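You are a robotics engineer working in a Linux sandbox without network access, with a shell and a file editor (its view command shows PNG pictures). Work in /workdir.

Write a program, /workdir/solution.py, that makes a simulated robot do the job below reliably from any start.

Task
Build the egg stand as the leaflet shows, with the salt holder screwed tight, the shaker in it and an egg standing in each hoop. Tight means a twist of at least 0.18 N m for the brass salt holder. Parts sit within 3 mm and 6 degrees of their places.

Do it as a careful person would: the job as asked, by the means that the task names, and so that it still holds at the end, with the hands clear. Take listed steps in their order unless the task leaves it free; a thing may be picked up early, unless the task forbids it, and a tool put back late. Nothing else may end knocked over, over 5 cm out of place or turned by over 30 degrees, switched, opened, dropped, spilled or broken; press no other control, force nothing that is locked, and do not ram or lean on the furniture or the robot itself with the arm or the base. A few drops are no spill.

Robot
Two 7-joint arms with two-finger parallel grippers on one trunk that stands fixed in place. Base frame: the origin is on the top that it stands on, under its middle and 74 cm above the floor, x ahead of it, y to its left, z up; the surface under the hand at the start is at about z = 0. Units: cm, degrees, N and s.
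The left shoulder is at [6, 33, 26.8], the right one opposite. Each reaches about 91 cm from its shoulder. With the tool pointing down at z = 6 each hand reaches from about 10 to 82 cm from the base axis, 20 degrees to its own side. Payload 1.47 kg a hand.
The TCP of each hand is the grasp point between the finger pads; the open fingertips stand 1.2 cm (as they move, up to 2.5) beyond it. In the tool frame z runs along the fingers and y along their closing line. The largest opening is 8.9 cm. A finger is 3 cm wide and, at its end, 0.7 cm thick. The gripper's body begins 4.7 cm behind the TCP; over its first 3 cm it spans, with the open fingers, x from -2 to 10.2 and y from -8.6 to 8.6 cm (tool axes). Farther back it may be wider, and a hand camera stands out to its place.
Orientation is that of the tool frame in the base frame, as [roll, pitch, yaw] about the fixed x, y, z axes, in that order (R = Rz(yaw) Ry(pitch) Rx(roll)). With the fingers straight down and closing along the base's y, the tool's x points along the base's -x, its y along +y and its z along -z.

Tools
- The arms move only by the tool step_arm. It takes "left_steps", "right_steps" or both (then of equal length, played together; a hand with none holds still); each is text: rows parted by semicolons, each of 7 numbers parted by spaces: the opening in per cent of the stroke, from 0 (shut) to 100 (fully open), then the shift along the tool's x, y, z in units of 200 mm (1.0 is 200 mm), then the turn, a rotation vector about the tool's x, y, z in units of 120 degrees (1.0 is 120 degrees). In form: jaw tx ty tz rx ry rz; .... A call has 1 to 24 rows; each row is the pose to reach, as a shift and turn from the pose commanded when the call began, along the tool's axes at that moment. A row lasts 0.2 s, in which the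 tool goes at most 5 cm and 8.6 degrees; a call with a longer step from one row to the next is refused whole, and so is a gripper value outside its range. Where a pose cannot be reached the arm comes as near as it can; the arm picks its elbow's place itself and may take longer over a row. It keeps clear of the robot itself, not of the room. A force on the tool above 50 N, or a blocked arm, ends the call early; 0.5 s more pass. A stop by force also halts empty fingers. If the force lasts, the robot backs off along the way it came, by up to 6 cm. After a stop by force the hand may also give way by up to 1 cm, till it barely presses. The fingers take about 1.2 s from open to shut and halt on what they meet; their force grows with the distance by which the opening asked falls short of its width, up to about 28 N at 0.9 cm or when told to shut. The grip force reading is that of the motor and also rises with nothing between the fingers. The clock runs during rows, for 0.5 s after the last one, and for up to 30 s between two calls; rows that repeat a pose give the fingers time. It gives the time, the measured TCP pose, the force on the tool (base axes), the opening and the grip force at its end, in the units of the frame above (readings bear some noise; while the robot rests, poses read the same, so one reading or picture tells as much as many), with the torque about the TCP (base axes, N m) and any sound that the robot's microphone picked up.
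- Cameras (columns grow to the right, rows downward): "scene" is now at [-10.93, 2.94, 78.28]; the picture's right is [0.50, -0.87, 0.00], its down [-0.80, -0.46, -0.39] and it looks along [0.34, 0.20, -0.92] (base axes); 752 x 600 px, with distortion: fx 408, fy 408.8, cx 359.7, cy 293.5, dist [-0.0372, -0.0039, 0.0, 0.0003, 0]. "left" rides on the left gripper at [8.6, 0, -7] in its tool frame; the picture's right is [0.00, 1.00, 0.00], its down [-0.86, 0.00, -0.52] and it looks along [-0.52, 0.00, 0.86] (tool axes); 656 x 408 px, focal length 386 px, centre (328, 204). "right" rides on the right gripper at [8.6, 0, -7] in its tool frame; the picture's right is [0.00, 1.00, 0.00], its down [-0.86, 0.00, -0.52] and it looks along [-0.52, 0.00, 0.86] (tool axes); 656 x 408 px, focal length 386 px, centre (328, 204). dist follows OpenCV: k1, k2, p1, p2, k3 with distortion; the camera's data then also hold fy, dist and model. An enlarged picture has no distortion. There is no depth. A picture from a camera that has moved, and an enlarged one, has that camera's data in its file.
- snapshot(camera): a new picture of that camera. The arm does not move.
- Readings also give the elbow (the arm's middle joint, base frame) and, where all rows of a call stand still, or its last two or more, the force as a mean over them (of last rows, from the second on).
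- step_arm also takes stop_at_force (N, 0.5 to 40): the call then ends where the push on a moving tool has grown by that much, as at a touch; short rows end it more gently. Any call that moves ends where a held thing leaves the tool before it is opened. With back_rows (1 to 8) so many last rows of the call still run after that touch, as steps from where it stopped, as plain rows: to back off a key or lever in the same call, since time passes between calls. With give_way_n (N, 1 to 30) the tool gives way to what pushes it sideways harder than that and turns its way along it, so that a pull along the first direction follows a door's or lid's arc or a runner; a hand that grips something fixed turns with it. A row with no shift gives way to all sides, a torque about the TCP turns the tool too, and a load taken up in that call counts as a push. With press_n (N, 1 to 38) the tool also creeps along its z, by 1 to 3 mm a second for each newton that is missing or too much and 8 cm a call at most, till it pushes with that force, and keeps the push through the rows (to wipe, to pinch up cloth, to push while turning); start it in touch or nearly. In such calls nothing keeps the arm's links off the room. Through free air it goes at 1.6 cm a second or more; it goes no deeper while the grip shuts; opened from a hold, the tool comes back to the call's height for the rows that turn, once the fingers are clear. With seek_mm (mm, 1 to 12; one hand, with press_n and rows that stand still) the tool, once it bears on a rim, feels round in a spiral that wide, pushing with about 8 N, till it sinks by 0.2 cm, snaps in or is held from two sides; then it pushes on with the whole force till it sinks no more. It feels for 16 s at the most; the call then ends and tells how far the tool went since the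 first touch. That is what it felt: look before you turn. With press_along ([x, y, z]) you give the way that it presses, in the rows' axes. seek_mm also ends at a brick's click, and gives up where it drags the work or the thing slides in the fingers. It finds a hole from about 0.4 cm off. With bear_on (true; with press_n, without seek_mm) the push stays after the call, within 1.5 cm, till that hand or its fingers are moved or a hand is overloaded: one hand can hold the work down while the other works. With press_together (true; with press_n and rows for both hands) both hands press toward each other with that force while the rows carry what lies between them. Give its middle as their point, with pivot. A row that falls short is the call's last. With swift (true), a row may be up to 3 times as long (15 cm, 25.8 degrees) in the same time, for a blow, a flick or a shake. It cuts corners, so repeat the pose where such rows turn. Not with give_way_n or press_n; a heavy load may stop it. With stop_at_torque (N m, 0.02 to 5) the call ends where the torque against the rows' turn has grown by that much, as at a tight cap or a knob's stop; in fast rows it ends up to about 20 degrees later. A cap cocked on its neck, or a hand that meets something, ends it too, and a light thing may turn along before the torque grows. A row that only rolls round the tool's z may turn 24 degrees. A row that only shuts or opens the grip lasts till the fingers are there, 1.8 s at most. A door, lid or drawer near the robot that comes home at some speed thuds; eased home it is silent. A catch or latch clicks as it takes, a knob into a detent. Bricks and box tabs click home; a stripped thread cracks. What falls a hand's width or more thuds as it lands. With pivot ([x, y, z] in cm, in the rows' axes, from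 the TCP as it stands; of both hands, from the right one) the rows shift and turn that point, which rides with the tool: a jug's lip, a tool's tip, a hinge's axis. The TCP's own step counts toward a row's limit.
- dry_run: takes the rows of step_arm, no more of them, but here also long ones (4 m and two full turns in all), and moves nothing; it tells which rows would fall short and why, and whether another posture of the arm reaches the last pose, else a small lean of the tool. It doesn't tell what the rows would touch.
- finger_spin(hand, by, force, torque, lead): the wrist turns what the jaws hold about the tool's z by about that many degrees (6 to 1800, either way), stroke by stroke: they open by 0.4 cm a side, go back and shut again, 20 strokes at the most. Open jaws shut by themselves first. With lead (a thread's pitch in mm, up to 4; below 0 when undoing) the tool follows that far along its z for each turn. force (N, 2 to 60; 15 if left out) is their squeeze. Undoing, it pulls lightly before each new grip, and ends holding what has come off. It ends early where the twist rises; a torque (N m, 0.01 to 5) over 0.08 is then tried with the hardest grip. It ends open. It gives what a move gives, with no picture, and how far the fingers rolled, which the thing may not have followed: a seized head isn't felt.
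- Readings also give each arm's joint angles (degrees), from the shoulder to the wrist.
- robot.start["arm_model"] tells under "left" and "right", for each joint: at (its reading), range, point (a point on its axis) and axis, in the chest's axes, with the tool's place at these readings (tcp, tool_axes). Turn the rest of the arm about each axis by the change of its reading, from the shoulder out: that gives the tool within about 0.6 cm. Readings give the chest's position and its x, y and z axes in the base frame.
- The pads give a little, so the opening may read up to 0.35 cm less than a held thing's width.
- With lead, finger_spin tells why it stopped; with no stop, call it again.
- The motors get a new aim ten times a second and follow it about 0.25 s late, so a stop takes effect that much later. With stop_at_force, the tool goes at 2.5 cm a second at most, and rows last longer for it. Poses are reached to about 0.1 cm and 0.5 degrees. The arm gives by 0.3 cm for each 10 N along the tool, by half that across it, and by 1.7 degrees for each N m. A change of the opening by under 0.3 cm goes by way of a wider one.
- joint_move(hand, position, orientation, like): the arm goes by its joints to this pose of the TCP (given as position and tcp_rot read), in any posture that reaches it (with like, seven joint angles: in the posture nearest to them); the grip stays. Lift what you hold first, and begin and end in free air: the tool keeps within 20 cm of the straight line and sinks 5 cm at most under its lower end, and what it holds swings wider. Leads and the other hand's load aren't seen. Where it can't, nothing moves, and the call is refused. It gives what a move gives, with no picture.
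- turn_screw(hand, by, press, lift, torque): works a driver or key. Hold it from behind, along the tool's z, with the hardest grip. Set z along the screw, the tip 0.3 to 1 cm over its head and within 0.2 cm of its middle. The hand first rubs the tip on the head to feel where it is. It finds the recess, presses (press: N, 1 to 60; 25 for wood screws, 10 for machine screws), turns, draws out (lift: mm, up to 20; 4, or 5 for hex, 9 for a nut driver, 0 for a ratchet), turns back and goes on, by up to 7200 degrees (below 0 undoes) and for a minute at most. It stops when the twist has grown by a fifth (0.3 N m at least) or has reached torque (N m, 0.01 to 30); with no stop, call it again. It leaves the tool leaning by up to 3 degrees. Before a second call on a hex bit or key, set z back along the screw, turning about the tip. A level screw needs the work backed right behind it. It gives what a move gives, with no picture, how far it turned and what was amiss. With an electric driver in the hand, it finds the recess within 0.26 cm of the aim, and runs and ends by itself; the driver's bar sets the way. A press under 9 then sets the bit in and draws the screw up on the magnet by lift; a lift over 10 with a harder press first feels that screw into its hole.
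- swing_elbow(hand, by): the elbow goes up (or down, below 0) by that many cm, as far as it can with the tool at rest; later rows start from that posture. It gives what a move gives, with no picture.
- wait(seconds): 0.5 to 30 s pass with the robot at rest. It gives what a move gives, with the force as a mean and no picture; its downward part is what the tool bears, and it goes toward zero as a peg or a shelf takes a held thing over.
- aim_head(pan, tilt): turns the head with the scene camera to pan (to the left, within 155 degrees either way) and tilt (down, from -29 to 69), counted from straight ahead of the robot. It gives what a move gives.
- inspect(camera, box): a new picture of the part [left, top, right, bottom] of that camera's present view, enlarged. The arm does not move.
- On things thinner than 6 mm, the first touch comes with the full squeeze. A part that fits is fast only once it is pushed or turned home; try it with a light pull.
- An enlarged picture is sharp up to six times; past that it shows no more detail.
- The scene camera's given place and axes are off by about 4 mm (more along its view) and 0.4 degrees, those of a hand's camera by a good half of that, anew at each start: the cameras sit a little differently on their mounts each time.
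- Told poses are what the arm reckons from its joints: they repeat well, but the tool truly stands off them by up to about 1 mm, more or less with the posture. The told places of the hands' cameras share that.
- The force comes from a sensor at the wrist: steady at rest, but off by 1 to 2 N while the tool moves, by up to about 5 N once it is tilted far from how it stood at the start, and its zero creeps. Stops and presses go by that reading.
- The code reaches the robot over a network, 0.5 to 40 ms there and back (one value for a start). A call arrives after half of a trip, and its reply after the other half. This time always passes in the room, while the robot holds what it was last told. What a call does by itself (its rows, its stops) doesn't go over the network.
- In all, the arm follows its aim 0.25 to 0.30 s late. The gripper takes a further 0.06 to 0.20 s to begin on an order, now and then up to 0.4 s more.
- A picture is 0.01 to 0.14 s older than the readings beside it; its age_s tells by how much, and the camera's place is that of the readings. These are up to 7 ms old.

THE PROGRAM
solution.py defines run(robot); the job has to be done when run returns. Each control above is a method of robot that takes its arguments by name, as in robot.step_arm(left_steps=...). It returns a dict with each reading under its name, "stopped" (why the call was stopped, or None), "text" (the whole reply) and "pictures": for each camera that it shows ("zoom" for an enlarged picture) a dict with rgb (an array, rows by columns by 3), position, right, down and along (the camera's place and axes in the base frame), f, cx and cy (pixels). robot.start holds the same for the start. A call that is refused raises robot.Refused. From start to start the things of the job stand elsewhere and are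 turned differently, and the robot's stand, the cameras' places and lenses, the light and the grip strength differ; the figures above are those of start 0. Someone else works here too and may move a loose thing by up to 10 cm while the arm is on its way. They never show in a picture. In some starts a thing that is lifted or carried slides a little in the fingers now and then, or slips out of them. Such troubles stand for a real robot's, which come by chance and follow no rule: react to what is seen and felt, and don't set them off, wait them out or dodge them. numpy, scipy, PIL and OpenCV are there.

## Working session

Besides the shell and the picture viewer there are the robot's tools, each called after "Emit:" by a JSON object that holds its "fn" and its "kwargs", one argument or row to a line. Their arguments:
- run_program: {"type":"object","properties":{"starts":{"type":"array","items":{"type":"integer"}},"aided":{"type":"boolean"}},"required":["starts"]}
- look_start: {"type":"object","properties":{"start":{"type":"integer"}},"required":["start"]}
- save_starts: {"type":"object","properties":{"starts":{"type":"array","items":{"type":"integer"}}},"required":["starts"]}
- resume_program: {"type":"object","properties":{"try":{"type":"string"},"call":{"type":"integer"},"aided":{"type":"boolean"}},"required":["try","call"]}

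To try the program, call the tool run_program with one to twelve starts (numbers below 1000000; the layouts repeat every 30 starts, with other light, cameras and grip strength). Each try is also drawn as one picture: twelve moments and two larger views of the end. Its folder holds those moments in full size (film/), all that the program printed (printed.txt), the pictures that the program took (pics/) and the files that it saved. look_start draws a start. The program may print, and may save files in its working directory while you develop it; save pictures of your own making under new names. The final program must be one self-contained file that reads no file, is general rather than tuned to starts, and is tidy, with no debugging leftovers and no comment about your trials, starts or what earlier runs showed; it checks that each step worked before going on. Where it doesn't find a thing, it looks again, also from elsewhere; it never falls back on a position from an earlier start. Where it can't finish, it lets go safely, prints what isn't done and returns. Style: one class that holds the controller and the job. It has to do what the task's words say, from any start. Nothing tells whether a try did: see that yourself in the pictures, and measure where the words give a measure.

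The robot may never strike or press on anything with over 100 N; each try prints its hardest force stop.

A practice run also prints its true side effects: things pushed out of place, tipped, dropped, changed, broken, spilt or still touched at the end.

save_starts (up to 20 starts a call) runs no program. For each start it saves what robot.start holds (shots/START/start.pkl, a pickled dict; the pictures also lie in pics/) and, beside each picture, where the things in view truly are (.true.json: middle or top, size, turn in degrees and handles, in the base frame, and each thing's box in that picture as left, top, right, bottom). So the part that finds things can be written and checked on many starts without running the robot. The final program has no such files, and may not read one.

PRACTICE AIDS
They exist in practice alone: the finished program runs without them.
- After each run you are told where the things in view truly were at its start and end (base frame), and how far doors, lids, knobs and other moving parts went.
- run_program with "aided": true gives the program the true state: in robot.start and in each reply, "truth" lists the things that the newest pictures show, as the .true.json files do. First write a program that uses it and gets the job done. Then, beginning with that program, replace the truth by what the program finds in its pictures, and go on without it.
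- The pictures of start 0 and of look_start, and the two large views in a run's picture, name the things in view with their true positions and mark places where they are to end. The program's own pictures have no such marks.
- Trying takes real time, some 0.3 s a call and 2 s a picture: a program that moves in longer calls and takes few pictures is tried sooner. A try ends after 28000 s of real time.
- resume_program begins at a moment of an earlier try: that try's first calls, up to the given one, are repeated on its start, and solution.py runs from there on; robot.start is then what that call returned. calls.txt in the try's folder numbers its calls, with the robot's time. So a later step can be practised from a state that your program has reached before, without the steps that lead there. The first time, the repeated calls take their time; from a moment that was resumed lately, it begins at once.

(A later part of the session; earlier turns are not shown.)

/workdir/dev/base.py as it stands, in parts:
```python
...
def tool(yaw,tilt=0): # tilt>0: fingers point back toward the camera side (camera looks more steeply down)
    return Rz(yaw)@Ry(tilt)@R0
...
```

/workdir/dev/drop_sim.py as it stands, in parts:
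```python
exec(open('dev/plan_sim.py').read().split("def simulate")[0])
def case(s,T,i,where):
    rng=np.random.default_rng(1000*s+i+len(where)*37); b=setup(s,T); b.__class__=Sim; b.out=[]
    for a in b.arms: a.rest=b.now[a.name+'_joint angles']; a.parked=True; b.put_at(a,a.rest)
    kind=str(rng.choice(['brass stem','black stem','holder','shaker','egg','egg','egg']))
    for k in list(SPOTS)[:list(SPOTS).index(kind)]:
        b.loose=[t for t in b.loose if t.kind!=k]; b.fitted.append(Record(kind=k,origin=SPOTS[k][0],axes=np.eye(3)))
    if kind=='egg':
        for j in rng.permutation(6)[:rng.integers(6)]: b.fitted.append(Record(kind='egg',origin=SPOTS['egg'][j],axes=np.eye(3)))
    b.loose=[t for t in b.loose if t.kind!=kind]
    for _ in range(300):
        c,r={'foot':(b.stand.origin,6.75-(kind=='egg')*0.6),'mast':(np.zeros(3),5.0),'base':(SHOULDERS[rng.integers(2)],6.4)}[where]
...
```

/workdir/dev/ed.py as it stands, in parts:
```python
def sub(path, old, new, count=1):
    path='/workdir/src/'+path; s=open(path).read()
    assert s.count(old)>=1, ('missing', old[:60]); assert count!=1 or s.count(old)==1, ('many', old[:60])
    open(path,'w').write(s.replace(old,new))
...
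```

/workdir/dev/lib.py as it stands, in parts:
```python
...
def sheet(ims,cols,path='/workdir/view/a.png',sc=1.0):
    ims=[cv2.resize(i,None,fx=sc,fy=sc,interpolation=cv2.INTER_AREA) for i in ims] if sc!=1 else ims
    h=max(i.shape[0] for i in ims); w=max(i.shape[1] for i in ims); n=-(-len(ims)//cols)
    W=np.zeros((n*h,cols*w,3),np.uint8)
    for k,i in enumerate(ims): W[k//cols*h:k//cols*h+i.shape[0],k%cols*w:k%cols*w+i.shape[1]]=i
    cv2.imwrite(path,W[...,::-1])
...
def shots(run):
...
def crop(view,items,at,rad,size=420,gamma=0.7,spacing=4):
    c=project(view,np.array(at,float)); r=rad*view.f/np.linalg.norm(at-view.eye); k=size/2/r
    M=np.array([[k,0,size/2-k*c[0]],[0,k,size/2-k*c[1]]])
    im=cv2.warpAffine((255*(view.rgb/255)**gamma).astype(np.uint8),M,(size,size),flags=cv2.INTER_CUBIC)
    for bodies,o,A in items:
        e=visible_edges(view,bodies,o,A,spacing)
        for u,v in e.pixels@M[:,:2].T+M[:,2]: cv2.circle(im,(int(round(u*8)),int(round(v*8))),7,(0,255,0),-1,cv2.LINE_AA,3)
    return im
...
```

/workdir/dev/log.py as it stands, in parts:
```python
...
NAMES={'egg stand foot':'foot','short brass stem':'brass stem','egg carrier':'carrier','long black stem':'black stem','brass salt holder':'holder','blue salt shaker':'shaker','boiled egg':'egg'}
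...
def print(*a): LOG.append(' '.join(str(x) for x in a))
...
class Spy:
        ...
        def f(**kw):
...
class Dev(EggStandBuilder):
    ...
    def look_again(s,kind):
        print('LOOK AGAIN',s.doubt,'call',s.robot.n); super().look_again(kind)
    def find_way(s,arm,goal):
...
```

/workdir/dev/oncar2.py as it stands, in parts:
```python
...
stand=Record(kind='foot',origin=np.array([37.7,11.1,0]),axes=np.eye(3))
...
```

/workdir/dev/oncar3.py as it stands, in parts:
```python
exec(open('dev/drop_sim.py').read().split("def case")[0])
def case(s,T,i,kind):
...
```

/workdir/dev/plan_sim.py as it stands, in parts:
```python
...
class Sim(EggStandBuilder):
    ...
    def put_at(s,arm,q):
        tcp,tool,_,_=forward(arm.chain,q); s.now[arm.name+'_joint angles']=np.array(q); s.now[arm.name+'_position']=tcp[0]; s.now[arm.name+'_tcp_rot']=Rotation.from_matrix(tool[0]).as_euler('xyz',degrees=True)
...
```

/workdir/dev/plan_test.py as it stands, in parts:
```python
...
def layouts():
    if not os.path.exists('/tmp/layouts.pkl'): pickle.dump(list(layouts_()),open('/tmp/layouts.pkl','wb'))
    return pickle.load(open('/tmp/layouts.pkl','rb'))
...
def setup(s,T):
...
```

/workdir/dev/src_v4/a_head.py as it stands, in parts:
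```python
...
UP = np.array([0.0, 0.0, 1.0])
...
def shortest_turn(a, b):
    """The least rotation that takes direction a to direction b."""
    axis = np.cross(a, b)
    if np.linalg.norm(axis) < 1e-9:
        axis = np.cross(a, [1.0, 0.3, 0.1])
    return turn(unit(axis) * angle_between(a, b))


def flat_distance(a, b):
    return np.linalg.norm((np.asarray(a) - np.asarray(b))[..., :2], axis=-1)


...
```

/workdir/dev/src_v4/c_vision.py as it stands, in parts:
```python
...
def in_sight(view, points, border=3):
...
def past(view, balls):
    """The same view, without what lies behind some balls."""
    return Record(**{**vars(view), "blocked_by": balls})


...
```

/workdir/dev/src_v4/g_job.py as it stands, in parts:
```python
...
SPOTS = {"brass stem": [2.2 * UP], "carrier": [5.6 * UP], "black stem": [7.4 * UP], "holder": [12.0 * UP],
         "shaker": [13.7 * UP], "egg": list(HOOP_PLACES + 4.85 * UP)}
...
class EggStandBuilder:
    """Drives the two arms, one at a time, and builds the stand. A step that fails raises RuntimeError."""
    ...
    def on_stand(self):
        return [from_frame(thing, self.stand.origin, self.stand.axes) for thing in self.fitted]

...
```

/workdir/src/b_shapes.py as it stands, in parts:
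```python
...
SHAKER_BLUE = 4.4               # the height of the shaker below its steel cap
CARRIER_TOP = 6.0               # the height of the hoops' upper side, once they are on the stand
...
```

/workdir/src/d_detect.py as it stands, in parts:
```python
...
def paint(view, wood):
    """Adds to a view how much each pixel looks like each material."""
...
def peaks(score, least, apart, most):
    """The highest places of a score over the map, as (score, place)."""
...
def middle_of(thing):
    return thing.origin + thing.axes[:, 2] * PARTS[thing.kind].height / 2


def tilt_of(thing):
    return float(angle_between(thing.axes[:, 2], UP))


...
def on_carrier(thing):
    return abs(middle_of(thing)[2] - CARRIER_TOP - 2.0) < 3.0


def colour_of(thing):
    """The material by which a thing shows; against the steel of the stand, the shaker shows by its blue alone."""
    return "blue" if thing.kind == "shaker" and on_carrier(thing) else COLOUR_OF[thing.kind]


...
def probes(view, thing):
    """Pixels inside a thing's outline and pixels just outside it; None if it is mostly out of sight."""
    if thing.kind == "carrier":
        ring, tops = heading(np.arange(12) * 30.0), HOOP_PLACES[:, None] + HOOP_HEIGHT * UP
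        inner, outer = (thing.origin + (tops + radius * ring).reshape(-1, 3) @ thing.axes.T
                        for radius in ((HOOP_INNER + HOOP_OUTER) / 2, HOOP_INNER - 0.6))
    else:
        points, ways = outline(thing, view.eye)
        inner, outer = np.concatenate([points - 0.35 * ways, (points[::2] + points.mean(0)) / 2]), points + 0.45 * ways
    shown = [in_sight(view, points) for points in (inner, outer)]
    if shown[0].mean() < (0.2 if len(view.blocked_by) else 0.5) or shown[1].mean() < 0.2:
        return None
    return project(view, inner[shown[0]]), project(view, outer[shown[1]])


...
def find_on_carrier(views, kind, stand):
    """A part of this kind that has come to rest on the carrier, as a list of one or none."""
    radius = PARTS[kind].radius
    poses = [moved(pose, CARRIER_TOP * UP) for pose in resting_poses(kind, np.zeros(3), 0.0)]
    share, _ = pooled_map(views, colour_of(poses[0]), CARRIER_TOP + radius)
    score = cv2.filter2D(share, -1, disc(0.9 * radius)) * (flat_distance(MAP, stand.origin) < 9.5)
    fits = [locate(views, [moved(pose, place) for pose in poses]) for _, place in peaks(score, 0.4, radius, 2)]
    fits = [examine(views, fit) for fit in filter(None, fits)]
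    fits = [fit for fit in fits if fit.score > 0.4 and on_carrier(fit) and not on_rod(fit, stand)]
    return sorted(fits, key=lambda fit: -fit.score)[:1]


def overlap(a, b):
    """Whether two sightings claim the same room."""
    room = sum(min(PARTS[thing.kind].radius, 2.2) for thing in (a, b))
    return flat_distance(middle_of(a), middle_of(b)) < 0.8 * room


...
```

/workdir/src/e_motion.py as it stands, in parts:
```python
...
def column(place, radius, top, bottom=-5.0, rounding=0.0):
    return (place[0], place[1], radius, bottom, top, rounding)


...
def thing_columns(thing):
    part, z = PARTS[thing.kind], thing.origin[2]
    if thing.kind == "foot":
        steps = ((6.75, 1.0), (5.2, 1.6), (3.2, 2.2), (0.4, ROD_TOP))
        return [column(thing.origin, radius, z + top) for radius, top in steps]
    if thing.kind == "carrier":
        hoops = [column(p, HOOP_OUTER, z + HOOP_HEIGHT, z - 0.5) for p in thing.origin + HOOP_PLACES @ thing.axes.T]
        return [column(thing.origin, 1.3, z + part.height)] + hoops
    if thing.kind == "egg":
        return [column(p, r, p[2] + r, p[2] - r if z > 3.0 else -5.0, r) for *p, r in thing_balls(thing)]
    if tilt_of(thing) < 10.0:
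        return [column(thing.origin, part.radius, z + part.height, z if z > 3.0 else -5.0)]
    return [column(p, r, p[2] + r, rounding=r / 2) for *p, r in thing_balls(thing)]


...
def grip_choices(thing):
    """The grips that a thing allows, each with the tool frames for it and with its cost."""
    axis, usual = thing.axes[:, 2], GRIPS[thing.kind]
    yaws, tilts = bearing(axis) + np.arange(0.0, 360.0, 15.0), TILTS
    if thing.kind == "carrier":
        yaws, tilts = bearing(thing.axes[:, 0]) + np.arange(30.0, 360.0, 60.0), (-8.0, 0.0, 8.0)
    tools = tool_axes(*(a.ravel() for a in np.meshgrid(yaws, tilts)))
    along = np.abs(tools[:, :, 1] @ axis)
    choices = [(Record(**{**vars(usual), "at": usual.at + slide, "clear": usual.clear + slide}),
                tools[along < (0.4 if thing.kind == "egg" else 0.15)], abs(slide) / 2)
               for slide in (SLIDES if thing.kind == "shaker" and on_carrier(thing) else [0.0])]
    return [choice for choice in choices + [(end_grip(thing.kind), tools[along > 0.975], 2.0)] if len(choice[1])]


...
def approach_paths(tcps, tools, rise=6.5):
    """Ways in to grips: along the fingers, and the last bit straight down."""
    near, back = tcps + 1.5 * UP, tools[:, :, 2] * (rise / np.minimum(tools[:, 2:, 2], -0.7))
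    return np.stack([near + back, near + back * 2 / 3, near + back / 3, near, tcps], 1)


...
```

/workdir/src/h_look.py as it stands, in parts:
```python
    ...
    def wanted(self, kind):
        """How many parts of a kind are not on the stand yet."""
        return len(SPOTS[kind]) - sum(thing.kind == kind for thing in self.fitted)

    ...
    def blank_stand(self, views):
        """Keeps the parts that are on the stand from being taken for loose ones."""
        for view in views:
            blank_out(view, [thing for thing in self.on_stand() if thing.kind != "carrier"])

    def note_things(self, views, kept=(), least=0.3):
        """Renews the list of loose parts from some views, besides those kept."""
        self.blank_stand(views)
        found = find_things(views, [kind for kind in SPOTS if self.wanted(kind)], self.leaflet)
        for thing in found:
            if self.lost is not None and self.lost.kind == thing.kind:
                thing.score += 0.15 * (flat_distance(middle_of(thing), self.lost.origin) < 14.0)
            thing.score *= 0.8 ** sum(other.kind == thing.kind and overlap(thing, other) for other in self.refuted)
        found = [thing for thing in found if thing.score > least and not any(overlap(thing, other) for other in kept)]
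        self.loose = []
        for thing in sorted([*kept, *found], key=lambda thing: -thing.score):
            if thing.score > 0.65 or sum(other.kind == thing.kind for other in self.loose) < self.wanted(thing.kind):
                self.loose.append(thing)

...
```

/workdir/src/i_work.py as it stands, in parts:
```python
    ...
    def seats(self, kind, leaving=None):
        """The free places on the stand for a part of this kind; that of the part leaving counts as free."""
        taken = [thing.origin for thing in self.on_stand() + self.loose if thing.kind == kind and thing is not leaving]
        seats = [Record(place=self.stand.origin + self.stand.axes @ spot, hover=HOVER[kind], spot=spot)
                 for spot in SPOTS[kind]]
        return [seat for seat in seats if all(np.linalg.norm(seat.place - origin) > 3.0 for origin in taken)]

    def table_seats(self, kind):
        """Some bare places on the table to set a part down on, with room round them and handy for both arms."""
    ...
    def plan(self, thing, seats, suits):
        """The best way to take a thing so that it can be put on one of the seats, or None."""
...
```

Emit:
{"fn": "run_program", "kwargs": {
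  "starts": [270,273,274,277,281,285],
  "aided": true
}}

```text
start 270: the program crashed; ended at 1187 s after 569 calls; force stops 0; side effects: none; picture: runs/037_start270/film.png
truly, at the start (base frame, cm): egg stand foot middle [24.3, 9.6, 6.5], turned -88.0 degrees; egg carrier middle [24.4, -9.0, 0.9], turned 178.0 degrees; long black stem middle [6.5, 10.5, 2.3], turned -70.0 degrees; blue salt shaker middle [11.2, -2.1, 3.2], turned -179.0 degrees; boiled egg middle [20.5, 20.8, 2.9], turned 166.0 degrees; boiled egg middle [24.6, 50.9, 2.9], turned -1.0 degrees; boiled egg middle [-1.3, 18.8, 2.9], turned 107.0 degrees; boiled egg middle [10.6, 52.2, 2.9], turned -107.0 degrees; boiled egg middle [7.2, 44.8, 2.9], turned -36.0 degrees; brass salt holder middle [9.8, -12.1, 1.8], turned -61.0 degrees; egg stand leaflet middle [48.7, 18.8, 13.3], turned -91.0 degrees; pulp egg flat middle [22.0, 38.0, 0.9], turned -90.0 degrees
truly, at the end (base frame, cm): egg stand foot middle [29.4, 6.6, 6.5], turned -87.0 degrees; short brass stem middle [29.4, 6.6, 3.9], turned -25.0 degrees; egg carrier middle [29.4, 6.7, 6.5], turned -112.0 degrees; long black stem middle [29.4, 6.6, 9.7], turned 151.0 degrees; blue salt shaker middle [33.1, -2.0, 1.6], turned 0.0 degrees; boiled egg middle [20.5, 20.8, 2.9], turned 166.0 degrees; boiled egg middle [24.6, 50.9, 2.9], turned -1.0 degrees; boiled egg middle [-1.3, 18.8, 2.9], turned 107.0 degrees; boiled egg middle [10.5, 19.4, 2.9], turned 129.0 degrees; boiled egg middle [10.6, 52.2, 2.9], turned -107.0 degrees; boiled egg middle [7.2, 44.8, 2.9], turned -36.0 degrees; brass salt holder middle [29.4, 6.6, 13.8], turned 0.0 degrees; peg board middle [16.0, -63.5, 1.0], turned -90.0 degrees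; beer tap leaflet middle [51.9, -66.0, 13.3], turned -90.0 degrees
Setback: the black stem slipped out of the fingers.
Setback: the black stem can't be taken where it was seen.
Setback: the black stem can't be taken where it was seen.
Setback: the shaker slipped out of the fingers.
Setback: the shaker can't be taken where it was seen.
Setback: the shaker can't be taken where it was seen.
Setback: the shaker can't be taken where it was seen.
Setback: the shaker can't be taken where it was seen.
Setback: the shaker is not where it was seen.
Setback: the shaker was not to be seen.
Setback: the shaker can't be taken where it was seen.
Setback: the shaker is not where it was seen.
Setback: the shaker can't be taken where it was seen.
Setback: the shaker is not where it was seen.
Giving up: the shaker could not be fitted.
Not fitted: 1 x shaker, 6 x egg.
Traceback (most recent call last):
  File "solution.py", line 2200, in run
    _run(robot); raise SystemError('practice build')
                 ^^^^^^^^^^^^^^^^^^^^^^^^^^^^^^^^^^^
SystemError: practice build

start 273: the program crashed; ended at 1060 s after 520 calls; force stops 0; side effects: none; picture: runs/037_start273/film.png
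truly, at the start (base frame, cm): egg stand foot middle [34.8, -2.8, 6.5], turned -90.0 degrees; short brass stem middle [20.9, 7.0, 1.7], turned -11.0 degrees; egg carrier middle [39.3, -21.3, 0.9], turned 94.0 degrees; long black stem middle [27.2, -37.6, 2.3], turned -148.0 degrees; blue salt shaker middle [29.0, 11.1, 3.2], turned 97.0 degrees; boiled egg middle [9.7, 10.9, 2.9], turned -64.0 degrees; boiled egg middle [14.9, -0.5, 2.9], turned 93.0 degrees; boiled egg middle [38.0, 9.4, 2.9], turned -108.0 degrees; boiled egg middle [15.5, 27.3, 2.9], turned -157.0 degrees; boiled egg middle [45.2, 11.9, 2.9], turned 2.0 degrees; boiled egg middle [46.3, -0.1, 2.9], turned 160.0 degrees; brass salt holder middle [16.4, -12.4, 1.8], turned -59.0 degrees; pulp egg flat middle [32.0, 23.0, 0.9], turned -90.0 degrees; egg stand leaflet middle [61.6, -5.2, 13.3], turned -90.0 degrees; yellow scrap tray middle [43.0, -46.0, 1.3], turned -90.0 degrees; worn brown seal middle [33.0, -49.0, 0.4], turned -90.0 degrees
truly, at the end (base frame, cm): egg stand foot middle [34.7, -2.8, 6.5], turned -90.0 degrees; short brass stem middle [34.7, -2.8, 3.9], turned 50.0 degrees; egg carrier middle [34.7, -2.8, 6.5], turned 135.0 degrees; long black stem middle [34.7, -2.7, 9.7], turned -178.0 degrees; blue salt shaker middle [39.7, -5.7, 9.1], turned 158.0 degrees; boiled egg middle [9.7, 10.9, 2.9], turned -64.0 degrees; boiled egg middle [14.9, -0.5, 2.9], turned 93.0 degrees; boiled egg middle [38.0, 9.4, 2.9], turned -108.0 degrees; boiled egg middle [15.5, 27.3, 2.9], turned -157.0 degrees; boiled egg middle [45.2, 11.9, 2.9], turned 2.0 degrees; boiled egg middle [46.3, -0.1, 2.9], turned 160.0 degrees; brass salt holder middle [34.7, -2.8, 13.8], turned -7.0 degrees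; peg board middle [26.0, -78.5, 1.0], turned -90.0 degrees
Setback: the holder slipped out of the fingers.
Setback: the shaker slipped out of the fingers.
Setback: the shaker is not where it was seen.
Setback: the shaker can't be taken where it was seen.
Setback: the shaker was not to be seen.
Setback: the shaker can't be taken where it was seen.
Setback: the shaker was not to be seen.
Setback: the shaker can't be taken where it was seen.
Setback: the shaker can't be taken where it was seen.
Setback: the shaker was not to be seen.
Setback: the shaker can't be taken where it was seen.
Setback: the shaker can't be taken where it was seen.
Giving up: the shaker could not be fitted.
Not fitted: 1 x shaker, 6 x egg.
Traceback (most recent call last):
  File "solution.py", line 2200, in run
    _run(robot); raise SystemError('practice build')
                 ^^^^^^^^^^^^^^^^^^^^^^^^^^^^^^^^^^^
SystemError: practice build

start 274: the program crashed; ended at 814 s after 427 calls; force stops 0; side effects: none; picture: runs/037_start274/film.png
truly, at the start (base frame, cm): egg stand foot middle [35.1, 17.6, 6.5], turned -157.0 degrees; short brass stem middle [11.4, -1.0, 1.7], turned -161.0 degrees; egg carrier middle [31.4, -2.3, 0.9], turned -87.0 degrees; long black stem middle [15.5, 22.8, 2.3], turned 116.0 degrees; blue salt shaker middle [20.7, 17.2, 3.2], turned -110.0 degrees; boiled egg middle [5.0, 43.0, 2.9], turned 135.0 degrees; boiled egg middle [46.3, 56.6, 2.9], turned -137.0 degrees; boiled egg middle [6.7, 20.1, 2.9], turned 13.0 degrees; boiled egg middle [26.9, 32.1, 2.9], turned -11.0 degrees; brass salt holder middle [17.9, -6.2, 1.8], turned -89.0 degrees; pulp egg flat middle [27.0, 48.0, 0.9], turned -90.0 degrees; egg stand leaflet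 middle [56.9, 22.0, 13.3], turned -90.0 degrees; yellow scrap tray middle [38.0, -21.0, 1.3], turned -90.0 degrees; worn brown seal middle [28.0, -24.0, 0.4], turned -90.0 degrees
truly, at the end (base frame, cm): egg stand foot middle [36.7, 26.9, 6.5], turned -166.0 degrees; short brass stem middle [36.7, 27.0, 3.9], turned 173.0 degrees; egg carrier middle [36.7, 27.0, 6.5], turned -15.0 degrees; long black stem middle [36.7, 27.0, 9.7], turned 77.0 degrees; blue salt shaker middle [36.8, 26.9, 16.8], turned 66.0 degrees; boiled egg middle [5.0, 43.0, 2.9], turned 135.0 degrees; boiled egg middle [46.3, 56.6, 2.9], turned -137.0 degrees; boiled egg middle [38.9, 24.3, 8.2], turned 20.0 degrees; boiled egg middle [30.7, 28.6, 7.7], turned -103.0 degrees; boiled egg middle [41.1, 31.4, 7.7], turned 37.0 degrees; brass salt holder middle [36.7, 26.9, 13.8], turned 132.0 degrees; egg stand leaflet middle [57.0, 22.0, 13.3], turned -90.0 degrees; pulp egg flat middle [26.9, 48.1, 0.9], turned -90.0 degrees; clear globe middle [18.0, -96.0, 4.6], turned -90.0 degrees; peg board middle [21.0, -53.5, 1.0], turned -90.0 degrees
Setback: the holder slipped out of the fingers.
Setback: the shaker slipped out of the fingers.
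Setback: the egg slipped out of the fingers.
The test ends here
Traceback (most recent call last):
  File "solution.py", line 2161, in run
    try: d.build()
         ~~~~~~~^^
  File "solution.py", line 2064, in build
    self.install(kind)
    ~~~~~~~~~~~~^^^^^^
Traceback (most recent call last):
  File "solution.py", line 2200, in run
    _run(robot); raise SystemError('practice build')
                 ^^^^^^^^^^^^^^^^^^^^^^^^^^^^^^^^^^^
SystemError: practice build

start 277: the program crashed; ended at 891 s after 457 calls; force stops 0; side effects: none; picture: runs/037_start277/film.png
truly, at the start (base frame, cm): egg stand foot middle [31.8, 0.0, 6.5], turned 114.0 degrees; short brass stem middle [26.9, 14.5, 1.7], turned 71.0 degrees; egg carrier middle [31.6, -20.0, 0.9], turned -8.0 degrees; long black stem middle [18.4, -15.8, 2.3], turned -45.0 degrees; blue salt shaker middle [46.0, 4.3, 3.2], turned -62.0 degrees; boiled egg middle [43.5, 20.2, 2.9], turned -33.0 degrees; boiled egg middle [35.7, 34.0, 3.0], turned 4.0 degrees; boiled egg middle [16.4, 32.1, 2.9], turned 33.0 degrees; boiled egg middle [45.7, 43.9, 2.9], turned -91.0 degrees; boiled egg middle [47.8, 31.8, 2.9], turned -76.0 degrees; brass salt holder middle [19.4, 14.9, 1.8], turned -175.0 degrees; yellow scrap tray middle [43.0, -36.0, 1.3], turned -90.0 degrees; pulp egg flat middle [32.1, 33.1, 0.9], turned -90.0 degrees; worn brown seal middle [33.0, -39.0, 0.4], turned -90.0 degrees; beer tap leaflet middle [61.9, -71.0, 13.3], turned -90.0 degrees; egg stand leaflet middle [61.9, 7.0, 13.3], turned -90.0 degrees
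truly, at the end (base frame, cm): egg stand foot middle [31.8, 0.0, 6.5], turned 113.0 degrees; short brass stem middle [31.8, -0.1, 3.9], turned 15.0 degrees; egg carrier middle [31.7, 0.0, 6.5], turned 26.0 degrees; long black stem middle [31.7, 0.0, 9.7], turned -12.0 degrees; blue salt shaker middle [31.8, 0.1, 16.8], turned -60.0 degrees; boiled egg middle [33.4, -3.0, 8.3], turned -44.0 degrees; boiled egg middle [35.7, 34.0, 3.0], turned 4.0 degrees; boiled egg middle [26.6, 3.5, 7.7], turned -167.0 degrees; boiled egg middle [45.7, 43.9, 2.9], turned -91.0 degrees; boiled egg middle [37.3, 2.8, 7.7], turned 48.0 degrees; brass salt holder middle [31.8, 0.0, 13.8], turned -82.0 degrees; egg stand leaflet middle [61.9, 7.0, 13.3], turned -90.0 degrees; pulp egg flat middle [32.1, 33.1, 0.9], turned -90.0 degrees; yellow scrap tray middle [43.0, -36.0, 1.3], turned -90.0 degrees
Setback: the holder slipped out of the fingers.
Setback: the shaker slipped out of the fingers.
Setback: the shaker can't be taken where it was seen.
Setback: the shaker can't be taken where it was seen.
Setback: the shaker can't be taken where it was seen.
Setback: the egg slipped out of the fingers.
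The test ends here
Traceback (most recent call last):
  File "solution.py", line 2161, in run
    try: d.build()
         ~~~~~~~^^
  File "solution.py", line 2064, in build
    self.install(kind)
    ~~~~~~~~~~~~^^^^^^
Traceback (most recent call last):
  File "solution.py", line 2200, in run
    _run(robot); raise SystemError('practice build')
                 ^^^^^^^^^^^^^^^^^^^^^^^^^^^^^^^^^^^
SystemError: practice build

start 281: the program crashed; ended at 940 s after 463 calls; force stops 0; side effects: none; picture: runs/037_start281/film.png
truly, at the start (base frame, cm): egg stand foot middle [38.4, 5.2, 6.5], turned -172.0 degrees; short brass stem middle [14.3, -17.9, 1.7], turned 173.0 degrees; egg carrier middle [38.7, -16.4, 0.9], turned 59.0 degrees; long black stem middle [20.2, -2.2, 2.3], turned 25.0 degrees; blue salt shaker middle [14.1, 4.4, 3.2], turned 147.0 degrees; boiled egg middle [46.9, 41.1, 2.9], turned -27.0 degrees; boiled egg middle [9.1, 15.0, 2.9], turned 34.0 degrees; boiled egg middle [16.5, 20.5, 2.9], turned -81.0 degrees; boiled egg middle [42.1, 21.8, 2.9], turned 76.0 degrees; boiled egg middle [51.5, 32.9, 2.9], turned -133.0 degrees; boiled egg middle [31.7, 21.0, 2.9], turned 69.0 degrees; brass salt holder middle [21.8, 13.1, 1.8], turned 121.0 degrees; pulp egg flat middle [32.0, 33.0, 0.9], turned -90.0 degrees; egg stand leaflet middle [61.9, 7.0, 13.3], turned -90.0 degrees
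truly, at the end (base frame, cm): egg stand foot middle [38.4, 5.2, 6.5], turned -172.0 degrees; short brass stem middle [38.3, 5.2, 3.9], turned 173.0 degrees; egg carrier middle [38.4, 5.3, 6.5], turned 97.0 degrees; long black stem middle [38.4, 5.3, 9.7], turned 61.0 degrees; blue salt shaker middle [33.8, 8.8, 9.1], turned -152.0 degrees; boiled egg middle [46.9, 41.1, 2.9], turned -27.0 degrees; boiled egg middle [9.1, 15.0, 2.9], turned 34.0 degrees; boiled egg middle [16.5, 20.5, 2.9], turned -81.0 degrees; boiled egg middle [42.1, 21.8, 2.9], turned 76.0 degrees; boiled egg middle [51.5, 32.9, 2.9], turned -133.0 degrees; boiled egg middle [31.7, 21.0, 2.9], turned 69.0 degrees; brass salt holder middle [38.4, 5.2, 13.8], turned -127.0 degrees; peg board middle [26.0, -68.5, 1.0], turned -90.0 degrees
Setback: the holder slipped out of the fingers.
Setback: the shaker slipped out of the fingers.
Setback: the shaker was not to be seen.
Setback: the shaker was not to be seen.
Setback: the shaker was not to be seen.
Setback: the shaker was not to be seen.
Setback: the shaker can't be taken where it was seen.
Setback: the shaker can't be taken where it was seen.
Setback: the shaker can't be taken where it was seen.
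Setback: the shaker was not to be seen.
Setback: the shaker was not to be seen.
Setback: the shaker can't be taken where it was seen.
Giving up: the shaker could not be fitted.
Not fitted: 1 x shaker, 6 x egg.
Traceback (most recent call last):
  File "solution.py", line 2200, in run
    _run(robot); raise SystemError('practice build')
                 ^^^^^^^^^^^^^^^^^^^^^^^^^^^^^^^^^^^
SystemError: practice build

start 285: the program crashed; ended at 504 s after 258 calls; force stops 0; side effects: none; picture: runs/037_start285/film.png
truly, at the start (base frame, cm): egg stand foot middle [31.8, -15.8, 6.5], turned 49.0 degrees; short brass stem middle [10.0, -54.6, 1.7], turned 72.0 degrees; egg carrier middle [35.6, -44.3, 0.9], turned 14.0 degrees; long black stem middle [19.1, -17.3, 2.3], turned 146.0 degrees; blue salt shaker middle [47.8, 11.6, 3.2], turned -151.0 degrees; boiled egg middle [8.2, 9.3, 2.9], turned 1.0 degrees; boiled egg middle [0.5, -8.9, 2.9], turned 75.0 degrees; boiled egg middle [17.5, 20.7, 2.9], turned 171.0 degrees; boiled egg middle [30.5, 18.4, 2.9], turned 53.0 degrees; boiled egg middle [42.2, 0.4, 2.9], turned 57.0 degrees; brass salt holder middle [31.7, -30.5, 1.8], turned -81.0 degrees; egg stand leaflet middle [56.9, -18.0, 13.3], turned -90.0 degrees; pulp egg flat middle [27.0, 8.0, 0.9], turned -90.0 degrees; yellow scrap tray middle [38.0, -61.0, 1.3], turned -90.0 degrees
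truly, at the end (base frame, cm): egg stand foot middle [31.8, -15.8, 6.5], turned 49.0 degrees; short brass stem middle [31.8, -15.9, 3.9], turned 159.0 degrees; egg carrier middle [31.8, -15.8, 6.6], turned 58.0 degrees; long black stem middle [31.8, -15.8, 9.9], turned 158.0 degrees; blue salt shaker middle [47.8, 11.6, 3.2], turned -151.0 degrees; boiled egg middle [8.2, 9.3, 2.9], turned 1.0 degrees; boiled egg middle [0.5, -8.9, 2.9], turned 75.0 degrees; boiled egg middle [17.5, 20.7, 2.9], turned 171.0 degrees; boiled egg middle [8.9, -18.8, 2.9], turned 11.0 degrees; boiled egg middle [30.5, 18.4, 2.9], turned 53.0 degrees; boiled egg middle [42.2, 0.4, 2.9], turned 57.0 degrees; brass salt holder middle [31.8, -11.7, 7.2], turned -21.0 degrees; new red seal middle [20.0, -64.0, 0.4], turned -90.0 degrees; worn brown seal middle [28.0, -64.0, 0.4], turned -90.0 degrees; peg board middle [21.0, -93.5, 1.0], turned -90.0 degrees; yellow scrap tray middle [38.0, -61.0, 1.3], turned -90.0 degrees
Setback: the holder slipped out of the fingers.
Setback: the holder can't be taken where it was seen.
Setback: the holder can't be taken where it was seen.
Setback: the holder can't be taken where it was seen.
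Setback: the holder can't be taken where it was seen.
Setback: the holder can't be taken where it was seen.
Setback: the holder can't be taken where it was seen.
Setback: the holder can't be taken where it was seen.
Setback: the holder can't be taken where it was seen.
Setback: the holder can't be taken where it was seen.
Setback: the holder can't be taken where it was seen.
Giving up: the holder could not be fitted.
Not fitted: 1 x holder, 1 x shaker, 6 x egg.
Traceback (most recent call last):
  File "solution.py", line 2200, in run
    _run(robot); raise SystemError('practice build')
                 ^^^^^^^^^^^^^^^^^^^^^^^^^^^^^^^^^^^
SystemError: practice build
```

```bash
cd /workdir && cp dev/final_v4.py solution.py; for s in 270 273 274 277 281 285; do echo "== $s"; grep -E "^(LOOK (DROP|TRUE|GRASP|SHOVE)|STUDY|SIGHT|noted|Setback)" runs/037_start$s/log.txt | awk '/DROP/{n=0; on=1} on&&n<7{print; n++}' | sed -E 's/ +/ /g; s/egg [^|]*\| ?//g' | cut -c1-150; done
```

```text
== 270
LOOK DROP black stem [33.26 9.07 12.01] stand [29.38 6.57]
Setback: the black stem slipped out of the fingers.
noted holde 10,-12 0.75 | shake 11,-2 0.73 | black 34,4 0.70 | egg 10,20 0.56
LOOK TRUE [([32.4, 7.7, 7.0], 85)] stand [29.51 6.66]
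Setback: the black stem can't be taken where it was seen.
noted black 30,10 0.76 t90 | holde 10,-12 0.75 | shake 11,-2 0.73 | egg 10,20 0.56
LOOK TRUE [([32.4, 7.7, 7.0], 85)] stand [29.47 6.65]
LOOK DROP shaker [30.65 1.51 12.77] stand [29.4 6.6]
Setback: the shaker slipped out of the fingers.
noted shake 33,-2 0.74 t90 | egg 10,20 0.56
LOOK TRUE [([33.1, -2.0, 1.6], 90)] stand [29.35 6.63]
Setback: the shaker can't be taken where it was seen.
noted egg 10,20 0.56
noted shake 33,-2 0.70 t90 | egg 10,52 0.68
== 273
LOOK DROP holder [36.1 -6.65 11.55] stand [34.65 -2.83]
Setback: the holder slipped out of the fingers.
noted shake 29,11 0.90 | holde 39,-7 0.48 t61
LOOK TRUE [([39.2, -7.1, 6.7], 49)] stand [34.64 -2.79]
STUDY holder [39.09 -7.12 6.7 ] tilt 49.3 err [-0.11 -0.02 0. ] truetilt 49 score 0.60
LOOK GRASP holder at 2.5 width 4.1
LOOK DROP shaker [39.4 -3.89 12.87] stand [34.59 -2.79]
Setback: the shaker slipped out of the fingers.
noted shake 26,17 0.65 t90
LOOK TRUE [([39.7, -5.7, 9.1], 0)] stand [34.69 -2.77]
Setback: the shaker is not where it was seen.
noted egg 38,9 0.74
noted shake 35,-8 0.46 t90
== 274
LOOK DROP holder [36.57 22.74 11.34] stand [36.69 26.89]
Setback: the holder slipped out of the fingers.
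noted shake 21,17 0.91 | holde 36,22 0.74 t34 | egg 46,57 0.73
LOOK TRUE [([36.5, 21.7, 7.0], 35)] stand [36.59 26.96]
STUDY holder [36.32 21.64 6.96] tilt 34.8 err [-0.18 -0.06 -0.04] truetilt 35 score 0.77
LOOK GRASP holder at 2.5 width 4.1
LOOK DROP shaker [39.42 27.45 23.01] stand [36.75 26.94]
Setback: the shaker slipped out of the fingers.
noted shake 45,43 0.80 t90 | egg 46,57 0.73
LOOK TRUE [] stand [36.66 26.95]
STUDY shaker [45.17 42.41 1.52] tilt 89.5 err [-0.13 -0.09 -0.08] truetilt 90 score 0.73
LOOK GRASP shaker at 3.1 width 6.3
STUDY shaker [30.14 -0.22 1.51] tilt 90.1 err [-0.16 -0.02 -0.09] truetilt 90 score 0.67
LOOK DROP egg [40.59 22.88 13.18] stand [36.73 26.96]
Setback: the egg slipped out of the fingers.
noted egg 39,24 0.44 t38
LOOK TRUE [([38.9, 24.3, 8.2], 36), ([30.7, 28.6, 7.7], 1)] stand [36.66 26.9 ]
== 277
LOOK DROP holder [33.3 -3.93 11.53] stand [31.6 -0.17]
Setback: the holder slipped out of the fingers.
noted shake 46,4 0.99 | holde 34,-5 0.88 t35 | egg 35,34 0.74
LOOK TRUE [([33.9, -4.8, 7.0], 35)] stand [31.7 -0.04]
STUDY holder [33.87 -4.83 6.89] tilt 34.7 err [-0.03 -0.03 -0.11] truetilt 35 score 0.77
LOOK GRASP holder at 2.5 width 4.1
LOOK DROP shaker [28.91 3.95 12.74] stand [31.55 -0.13]
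Setback: the shaker slipped out of the fingers.
noted egg 35,34 0.74
noted shake 1,4 0.31 t90
LOOK TRUE [([25.4, 3.2, 8.0], 34)] stand [31.69 -0.13]
Setback: the shaker can't be taken where it was seen.
noted egg 35,34 0.73
LOOK DROP egg [34.07 -4.66 12.88] stand [31.73 -0.02]
Setback: the egg slipped out of the fingers.
noted egg 33,-3 0.73 t151
LOOK TRUE [([33.4, -3.0, 8.3], 27), ([26.6, 3.5, 7.7], 1)] stand [31.72 0.03]
== 281
LOOK DROP holder [36.58 1.57 11.43] stand [38.29 5.36]
Setback: the holder slipped out of the fingers.
noted shake 14,4 0.86 | holde 33,1 0.82 t50
LOOK TRUE [([33.5, 1.5, 6.7], 50)] stand [38.32 5.27]
STUDY holder [33.35 1.49 6.74] tilt 49.8 err [-0.15 -0.01 0.04] truetilt 50 score 0.72
LOOK GRASP holder at 2.5 width 4.1
LOOK DROP shaker [35.55 9.34 12.67] stand [38.39 5.37]
Setback: the shaker slipped out of the fingers.
noted egg 42,22 0.82
noted egg 9,15 0.78
LOOK TRUE [([33.8, 8.8, 9.1], 0)] stand [38.28 5.26]
noted egg 9,15 0.84
Setback: the shaker was not to be seen.
== 285
LOOK DROP holder [ 32.21 -11.63 11.69] stand [ 31.94 -15.78]
Setback: the holder slipped out of the fingers.
noted shake 48,12 0.88 | holde 33,-12 0.57 t145
LOOK TRUE [([31.8, -11.7, 7.2], 31)] stand [ 31.92 -15.87]
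Setback: the holder can't be taken where it was seen.
noted shake 48,12 0.88 | holde 32,-12 0.58 t19
LOOK TRUE [([31.8, -11.7, 7.2], 31)] stand [ 31.93 -15.85]
```

```bash
cd /workdir && python3 - <<'EOF'
exec(open('dev/ed.py').read())
sub('e_motion.py','''    along = np.abs(tools[:, :, 1] @ axis)
    choices =''','''    if on_carrier(thing) and 15.0 < tilt_of(thing) < 55.0:
        tools = np.concatenate([tools, shortest_turn(UP, axis) @ tools])
    along = np.abs(tools[:, :, 1] @ axis)
    choices =''')
sub('e_motion.py','''    """Ways in to grips: along the fingers, and the last bit straight down."""
    near, back = tcps + 1.5 * UP, tools[:, :, 2] * (rise / np.minimum(tools[:, 2:, 2], -0.7))
''','''    """Ways in to grips: along the fingers, and the last bit down in their plane."""
    near = tcps + 1.5 * (UP - tools[:, :, 1] * tools[:, 2:, 1])
    back = tools[:, :, 2] * (rise / np.minimum(tools[:, 2:, 2], -0.7))
''')
sub('e_motion.py','''    if tilt_of(thing) < 10.0:
        return [column''','''    if thing.kind == "holder" and z > CARRIER_TOP + 3.0:
        return [column(thing.origin, 1.1, z + 1.4, z), column(thing.origin, part.radius, z + part.height, z + 1.4)]
    if tilt_of(thing) < 10.0:
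        return [column''')
EOF
cat > dev/oncar4.py <<'EOF'
exec(open('dev/drop_sim.py').read().split("def case")[0])
LAY=dict(layouts())
for run in sys.argv[1:]:
    V=shots('037_start'+run); L=open(f'runs/037_start{run}/log.txt').read().split('\n')
    calls=[int(l.split('call')[1]) for i,l in enumerate(L) if l.startswith('LOOK AGAIN') and any(m.startswith('LOOK DROP') for m in L[i-6:i])]
    for c in calls:
        vs=[v for v in V if v.d.n>c][:3]; d=vs[0].d; after=[v for v in V if v.d.n>c][3].d
        b=setup(int(run)%30,LAY[int(run)%30]); b.__class__=Sim; b.out=[]
        for a in b.arms: a.rest=b.now[a.name+'_joint angles']; a.parked=True; b.put_at(a,a.rest)
        b.stand=after.stand; b.fitted=d.fitted; b.loose=[Record(**vars(t),score=1.,studied=True) for t in d.loose]
        kind=[k for k in SPOTS if b.wanted(k)][0]
        for v in vs: paint(v,v.d.wood)
        b.blank_stand(vs); t0=time.process_time(); f=find_on_carrier(vs,kind,b.stand)
        T={(tuple(t['centre']),t['tilt']) for v in vs for t in v.d.truth if NAMES.get(t['name'])==kind and flat_distance(t['centre'],b.stand.origin)<10 and t['centre'][2]!=7.7}
        print(run,kind,'true',T,'found',[(middle_of(t).round(1),round(tilt_of(t)),round(t.score,2)) for t in f],f'{time.process_time()-t0:.1f}s',end=' ')
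        if f:
            b.loose+=f; g=[b.plan(f[0],b.seats(kind,f[0]),grip_suits),b.plan(f[0],b.table_seats(kind),lambda h:True)]
            print('plans',[p and (round(p.cost,1),p.grip.width,round(float(p.tool[2,1]),2)) for p in g],end='')
        print(flush=True)
EOF
(OMP_NUM_THREADS=1 timeout 200 python3 -W ignore dev/oncar4.py 270 273 274 > /tmp/o0.txt 2>&1 &  OMP_NUM_THREADS=1 timeout 200 python3 -W ignore dev/oncar4.py 277 281 285 > /tmp/o1.txt 2>&1; wait); cat /tmp/o0.txt /tmp/o1.txt | sed 's/np.float64//g'
```

```text
270 black stem true {((32.4, 7.7, 7.0), 85)} found [(array([32.5,  7.8,  7. ]), 85, 0.65)] 1.5s plans [None, ((4.7), 4.6, 0.0)]
270 shaker true {((33.1, -2.0, 1.6), 90)} found [] 0.3s 
273 holder true {((39.2, -7.1, 6.7), 49)} found [(array([38.8, -7.1,  6.4]), 61, 0.48)] 1.2s plans [None, ((2.3), 4.1, 0.0)]
273 shaker true {((39.7, -5.7, 9.1), 0)} found [] 0.9s 
274 holder true {((36.5, 21.7, 7.0), 35)} found [(array([36.4, 21.7,  6.9]), 34, 0.74)] 1.4s plans [((3.7), 4.1, 0.15), ((2.2), 4.1, 0.0)]
274 shaker true set() found [] 0.4s 
274 egg true {((38.9, 24.3, 8.2), 36)} found [(array([38.8, 24.2,  8. ]), 38, 0.44)] 2.2s plans [((5.3), 4.4, 0.31), ((4.8), 4.4, 0.0)]
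277 holder true {((33.9, -4.8, 7.0), 35)} found [(array([33.9, -4.8,  6.8]), 35, 0.88)] 1.4s plans [None, ((2.0), 4.1, 0.0)]
277 shaker true {((25.4, 3.2, 8.0), 34)} found [] 0.8s 
277 egg true {((33.4, -3.0, 8.3), 27)} found [(array([33.3, -3.1,  7.8]), 151, 0.73)] 1.5s plans [None, ((3.9), 4.4, 0.0)]
281 holder true {((33.5, 1.5, 6.7), 50)} found [(array([33.4,  1.5,  6.5]), 50, 0.82)] 1.3s plans [((4.8), 4.1, -0.77), ((2.2), 4.1, 0.0)]
281 shaker true {((33.8, 8.8, 9.1), 0)} found [] 0.7s 
285 holder true {((31.8, -11.7, 7.2), 31)} found [(array([ 32.7, -11.9,   8.1]), 145, 0.57)] 1.0s plans [None, None]
```

```bash
cd /workdir && python3 - <<'EOF'
exec(open('dev/ed.py').read())
sub('d_detect.py','''    shown = [in_sight(view, points) for points in (inner, outer)]
''','''    if colour_of(thing) == "blue":
        view = past(view, [*view.blocked_by, (*thing.origin + (SHAKER_BLUE + 0.8) * thing.axes[:, 2], 1.6)])
    shown = [in_sight(view, points) for points in (inner, outer)]
''')
sub('d_detect.py',"peaks(score, 0.4, radius, 2)]","peaks(score, 0.2, radius, 2)]")
sub('h_look.py',"sorted([*kept, *found], key=lambda thing: -thing.score):","sorted([*kept, *found], key=lambda thing: (middle_of(thing)[2] < 5.0, -thing.score)):")
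EOF
(OMP_NUM_THREADS=1 timeout 200 python3 -W ignore dev/oncar4.py 270 273 274 > /tmp/o0.txt 2>&1 &  OMP_NUM_THREADS=1 timeout 200 python3 -W ignore dev/oncar4.py 277 281 285 > /tmp/o1.txt 2>&1; wait); cat /tmp/o0.txt /tmp/o1.txt | sed 's/np.float64//g'; python3 dev/oncar2.py | head -3
cat > /tmp/v.py <<'EOF'
exec(open('dev/lib.py').read())
ims=[]
for run in ('273','277','281','285'):
    V=shots('037_start'+run); L=open(f'runs/037_start{run}/log.txt').read().split('\n')
    calls=[int(l.split('call')[1]) for i,l in enumerate(L) if l.startswith('LOOK AGAIN') and any(m.startswith('LOOK DROP '+('shaker' if run!='285' else 'holder')) for m in L[i-6:i])]
    vs=[v for v in V if v.d.n>calls[0]][:3]
    ims+=[crop(v,[],v.d.stand.origin+7*UP,11,size=260) for v in vs]
sheet(ims,6)
EOF
rm -f view/a.png; python3 /tmp/v.py
```

```text
270 black stem true {((32.4, 7.7, 7.0), 85)} found [(array([32.5,  7.8,  7. ]), 85, 0.65)] 1.3s plans [None, ((4.7), 4.6, 0.0)]
270 shaker true {((33.1, -2.0, 1.6), 90)} found [] 1.3s 
273 holder true {((39.2, -7.1, 6.7), 49)} found [(array([38.8, -7.1,  6.4]), 61, 0.48)] 1.0s plans [None, ((2.3), 4.1, 0.0)]
273 shaker true {((39.7, -5.7, 9.1), 0)} found [(array([39.7, -5.8,  9.1]), 1, 0.59)] 0.7s plans [((1.5), 3.2, 0.0), ((1.1), 3.2, 0.0)]
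274 holder true {((36.5, 21.7, 7.0), 35)} found [(array([36.4, 21.7,  6.9]), 34, 0.74)] 0.8s plans [((3.7), 4.1, 0.15), ((2.2), 4.1, 0.0)]
274 shaker true set() found [] 0.3s 
274 egg true {((38.9, 24.3, 8.2), 36)} found [(array([38.8, 24.2,  8. ]), 38, 0.44)] 1.7s plans [((5.3), 4.4, 0.31), ((4.8), 4.4, 0.0)]
277 holder true {((33.9, -4.8, 7.0), 35)} found [(array([33.9, -4.8,  6.8]), 35, 0.88)] 1.1s plans [None, ((2.0), 4.1, 0.0)]
277 shaker true {((25.4, 3.2, 8.0), 34)} found [(array([25.2,  3.1,  7.8]), 33, 0.68)] 0.7s plans [((2.2), 3.2, 0.14), ((1.9), 3.2, 0.14)]
277 egg true {((33.4, -3.0, 8.3), 27)} found [(array([33.3, -3.1,  7.8]), 151, 0.73)] 1.4s plans [None, ((3.9), 4.4, 0.0)]
281 holder true {((33.5, 1.5, 6.7), 50)} found [(array([33.4,  1.5,  6.5]), 50, 0.82)] 0.9s plans [((4.8), 4.1, -0.77), ((2.2), 4.1, 0.0)]
281 shaker true {((33.8, 8.8, 9.1), 0)} found [(array([33.6,  8.9,  9. ]), 1, 0.6)] 0.7s plans [((1.5), 3.2, 0.0), ((1.3), 3.2, 0.0)]
285 holder true {((31.8, -11.7, 7.2), 31)} found [(array([ 32.7, -11.9,   8.1]), 145, 0.57)] 1.1s plans [None, None]
[(array([40.866, 13.266,  7.276]), array([ 0.886, -0.46 , -0.053]), 0.5655855191787608, 0.5691187381744385)] 0.9678373336791992
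[] 0.4788966178894043
[(array([41.182, 13.074,  7.445]), array([ 0.901, -0.428, -0.068]), 0.7633892641242626, 0.8274549245834351)] 1.0549201965332031
```

```bash
cd /workdir && cat > dev/oncar5.py <<'EOF'
exec(open('dev/drop_sim.py').read().split("def case")[0])
n=0
for d in sorted(glob.glob('runs/03[0135]_*/log.txt')):
    L=open(d).read().split('\n'); calls=[int(l.split('call')[1]) for l in L if l.startswith('LOOK AGAIN')][:5]
    if not calls: continue
    V=shots(d.split('/')[1])
    for c in calls:
        W=[v for v in V if v.d.n>c]; vs=W[:3]
        if len(W)<4 or vs[0].d.held is not None or len(vs[0].d.fitted)<2: continue
        b=EggStandBuilder.__new__(EggStandBuilder); b.stand=W[3].d.stand; b.fitted=W[3].d.fitted
        if not in_sight(vs[0],b.stand.origin[None]+7*UP).any() or not any(b.wanted(k) for k in SPOTS): continue
        kind=[k for k in SPOTS if b.wanted(k)][0]
        for v in vs: paint(v,v.d.wood)
        b.blank_stand(vs); f=find_on_carrier(vs,kind,b.stand); n+=1
        f=[t for t in f if not any(overlap(t,o) for o in b.on_stand() if o.kind==kind)]
        T={(tuple(t['centre']),t['tilt']) for v in vs for t in v.d.truth or [] if NAMES.get(t['name'])==kind and flat_distance(t['centre'],b.stand.origin)<13 and t['centre'][2]!=7.7}
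        if f: print(d[5:17],kind,T,[(middle_of(t).round(1),round(tilt_of(t)),round(t.score,2)) for t in f],flush=True)
print(n,'sets')
EOF
(OMP_NUM_THREADS=1 timeout 200 python3 -W ignore dev/oncar5.py > /tmp/o0.txt 2>&1 &  OMP_NUM_THREADS=1 timeout 200 python3 -W ignore dev/plan_sim.py 0 > /tmp/o1.txt 2>&1; wait); cat /tmp/o0.txt; cut -c1-170 /tmp/o1.txt
```

```text
035_start205 egg {((31.2, -13.5, 2.2), 90)} [(array([ 29. , -11.8,   8.8]), 47, 0.43)]
035_start207 shaker {((31.2, -18.0, 1.6), 90)} [(array([ 30.4, -18.1,   7.7]), 10, 0.41)]
035_start207 shaker {((24.5, -15.3, 1.6), 90)} [(array([ 26.6, -15.7,  10.5]), 25, 0.46)]
035_start224 egg {((29.4, 5.2, 2.2), 90)} [(array([29.5,  7.6,  8.3]), 10, 0.44)]
51 sets
0 0 32s foot 24,10 braR3.3 carR2.8 blaR1.9 holL3.1 shaL2.6 eggR3.3 eggR2.3 noway eggR3.5 eggL3.9 eggL4.3 eggL6.6
1 0 22s foot 29,16 braR3.3 carR1.2 blaL3.2 holR7.6VIA holR1.3 shaR3.7 eggR2.7 eggR1.8 eggL2.6 eggL2.7 eggR3.0 eggL4.0
2 0 23s foot 35,18 braR2.8 carR1.7 blaL2.6 holL1.7 shaR2.1 eggR2.5 eggR1.6 eggR3.3 eggL2.7 eggL3.9 eggL6.4
3 0 21s foot 35,-3 braR3.0 carL1.5 blaL1.6 holL0.6 shaR1.5 eggR1.8 eggR2.0 eggR1.9 eggR2.5 eggL2.8 eggR4.8
4 0 21s foot 35,18 braL3.4 carR2.0 blaR1.8 holL2.6 shaR1.5 eggR1.9 eggL2.1 eggR3.8 eggL2.9 eggL4.6 eggL6.0
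5 0 17s foot 34,-6 braL3.3 carL0.8 blaR2.1 holL1.2 shaL1.3 eggL1.6 eggL1.9 eggL2.9 eggR2.2 eggR2.8 eggR2.8
6 0 21s foot 34,27 braR2.9 carR0.9 blaR0.7 holR1.9 shaL2.6 eggR2.2 eggL3.3 eggL2.2 eggL2.5 eggL3.2 eggL8.4
7 0 18s foot 32,0 braR2.9 carL1.7 blaL0.8 holR1.2 shaR0.9 eggR1.7 eggR2.6 eggR3.7 eggL2.2 eggL2.6 eggL4.1
8 0 23s foot 38,18 braR2.9 carR1.1 blaR0.7 holL2.0 shaR3.4 eggR2.7 eggR1.7 eggR1.7 eggR1.6 eggL2.9 eggL4.4
```

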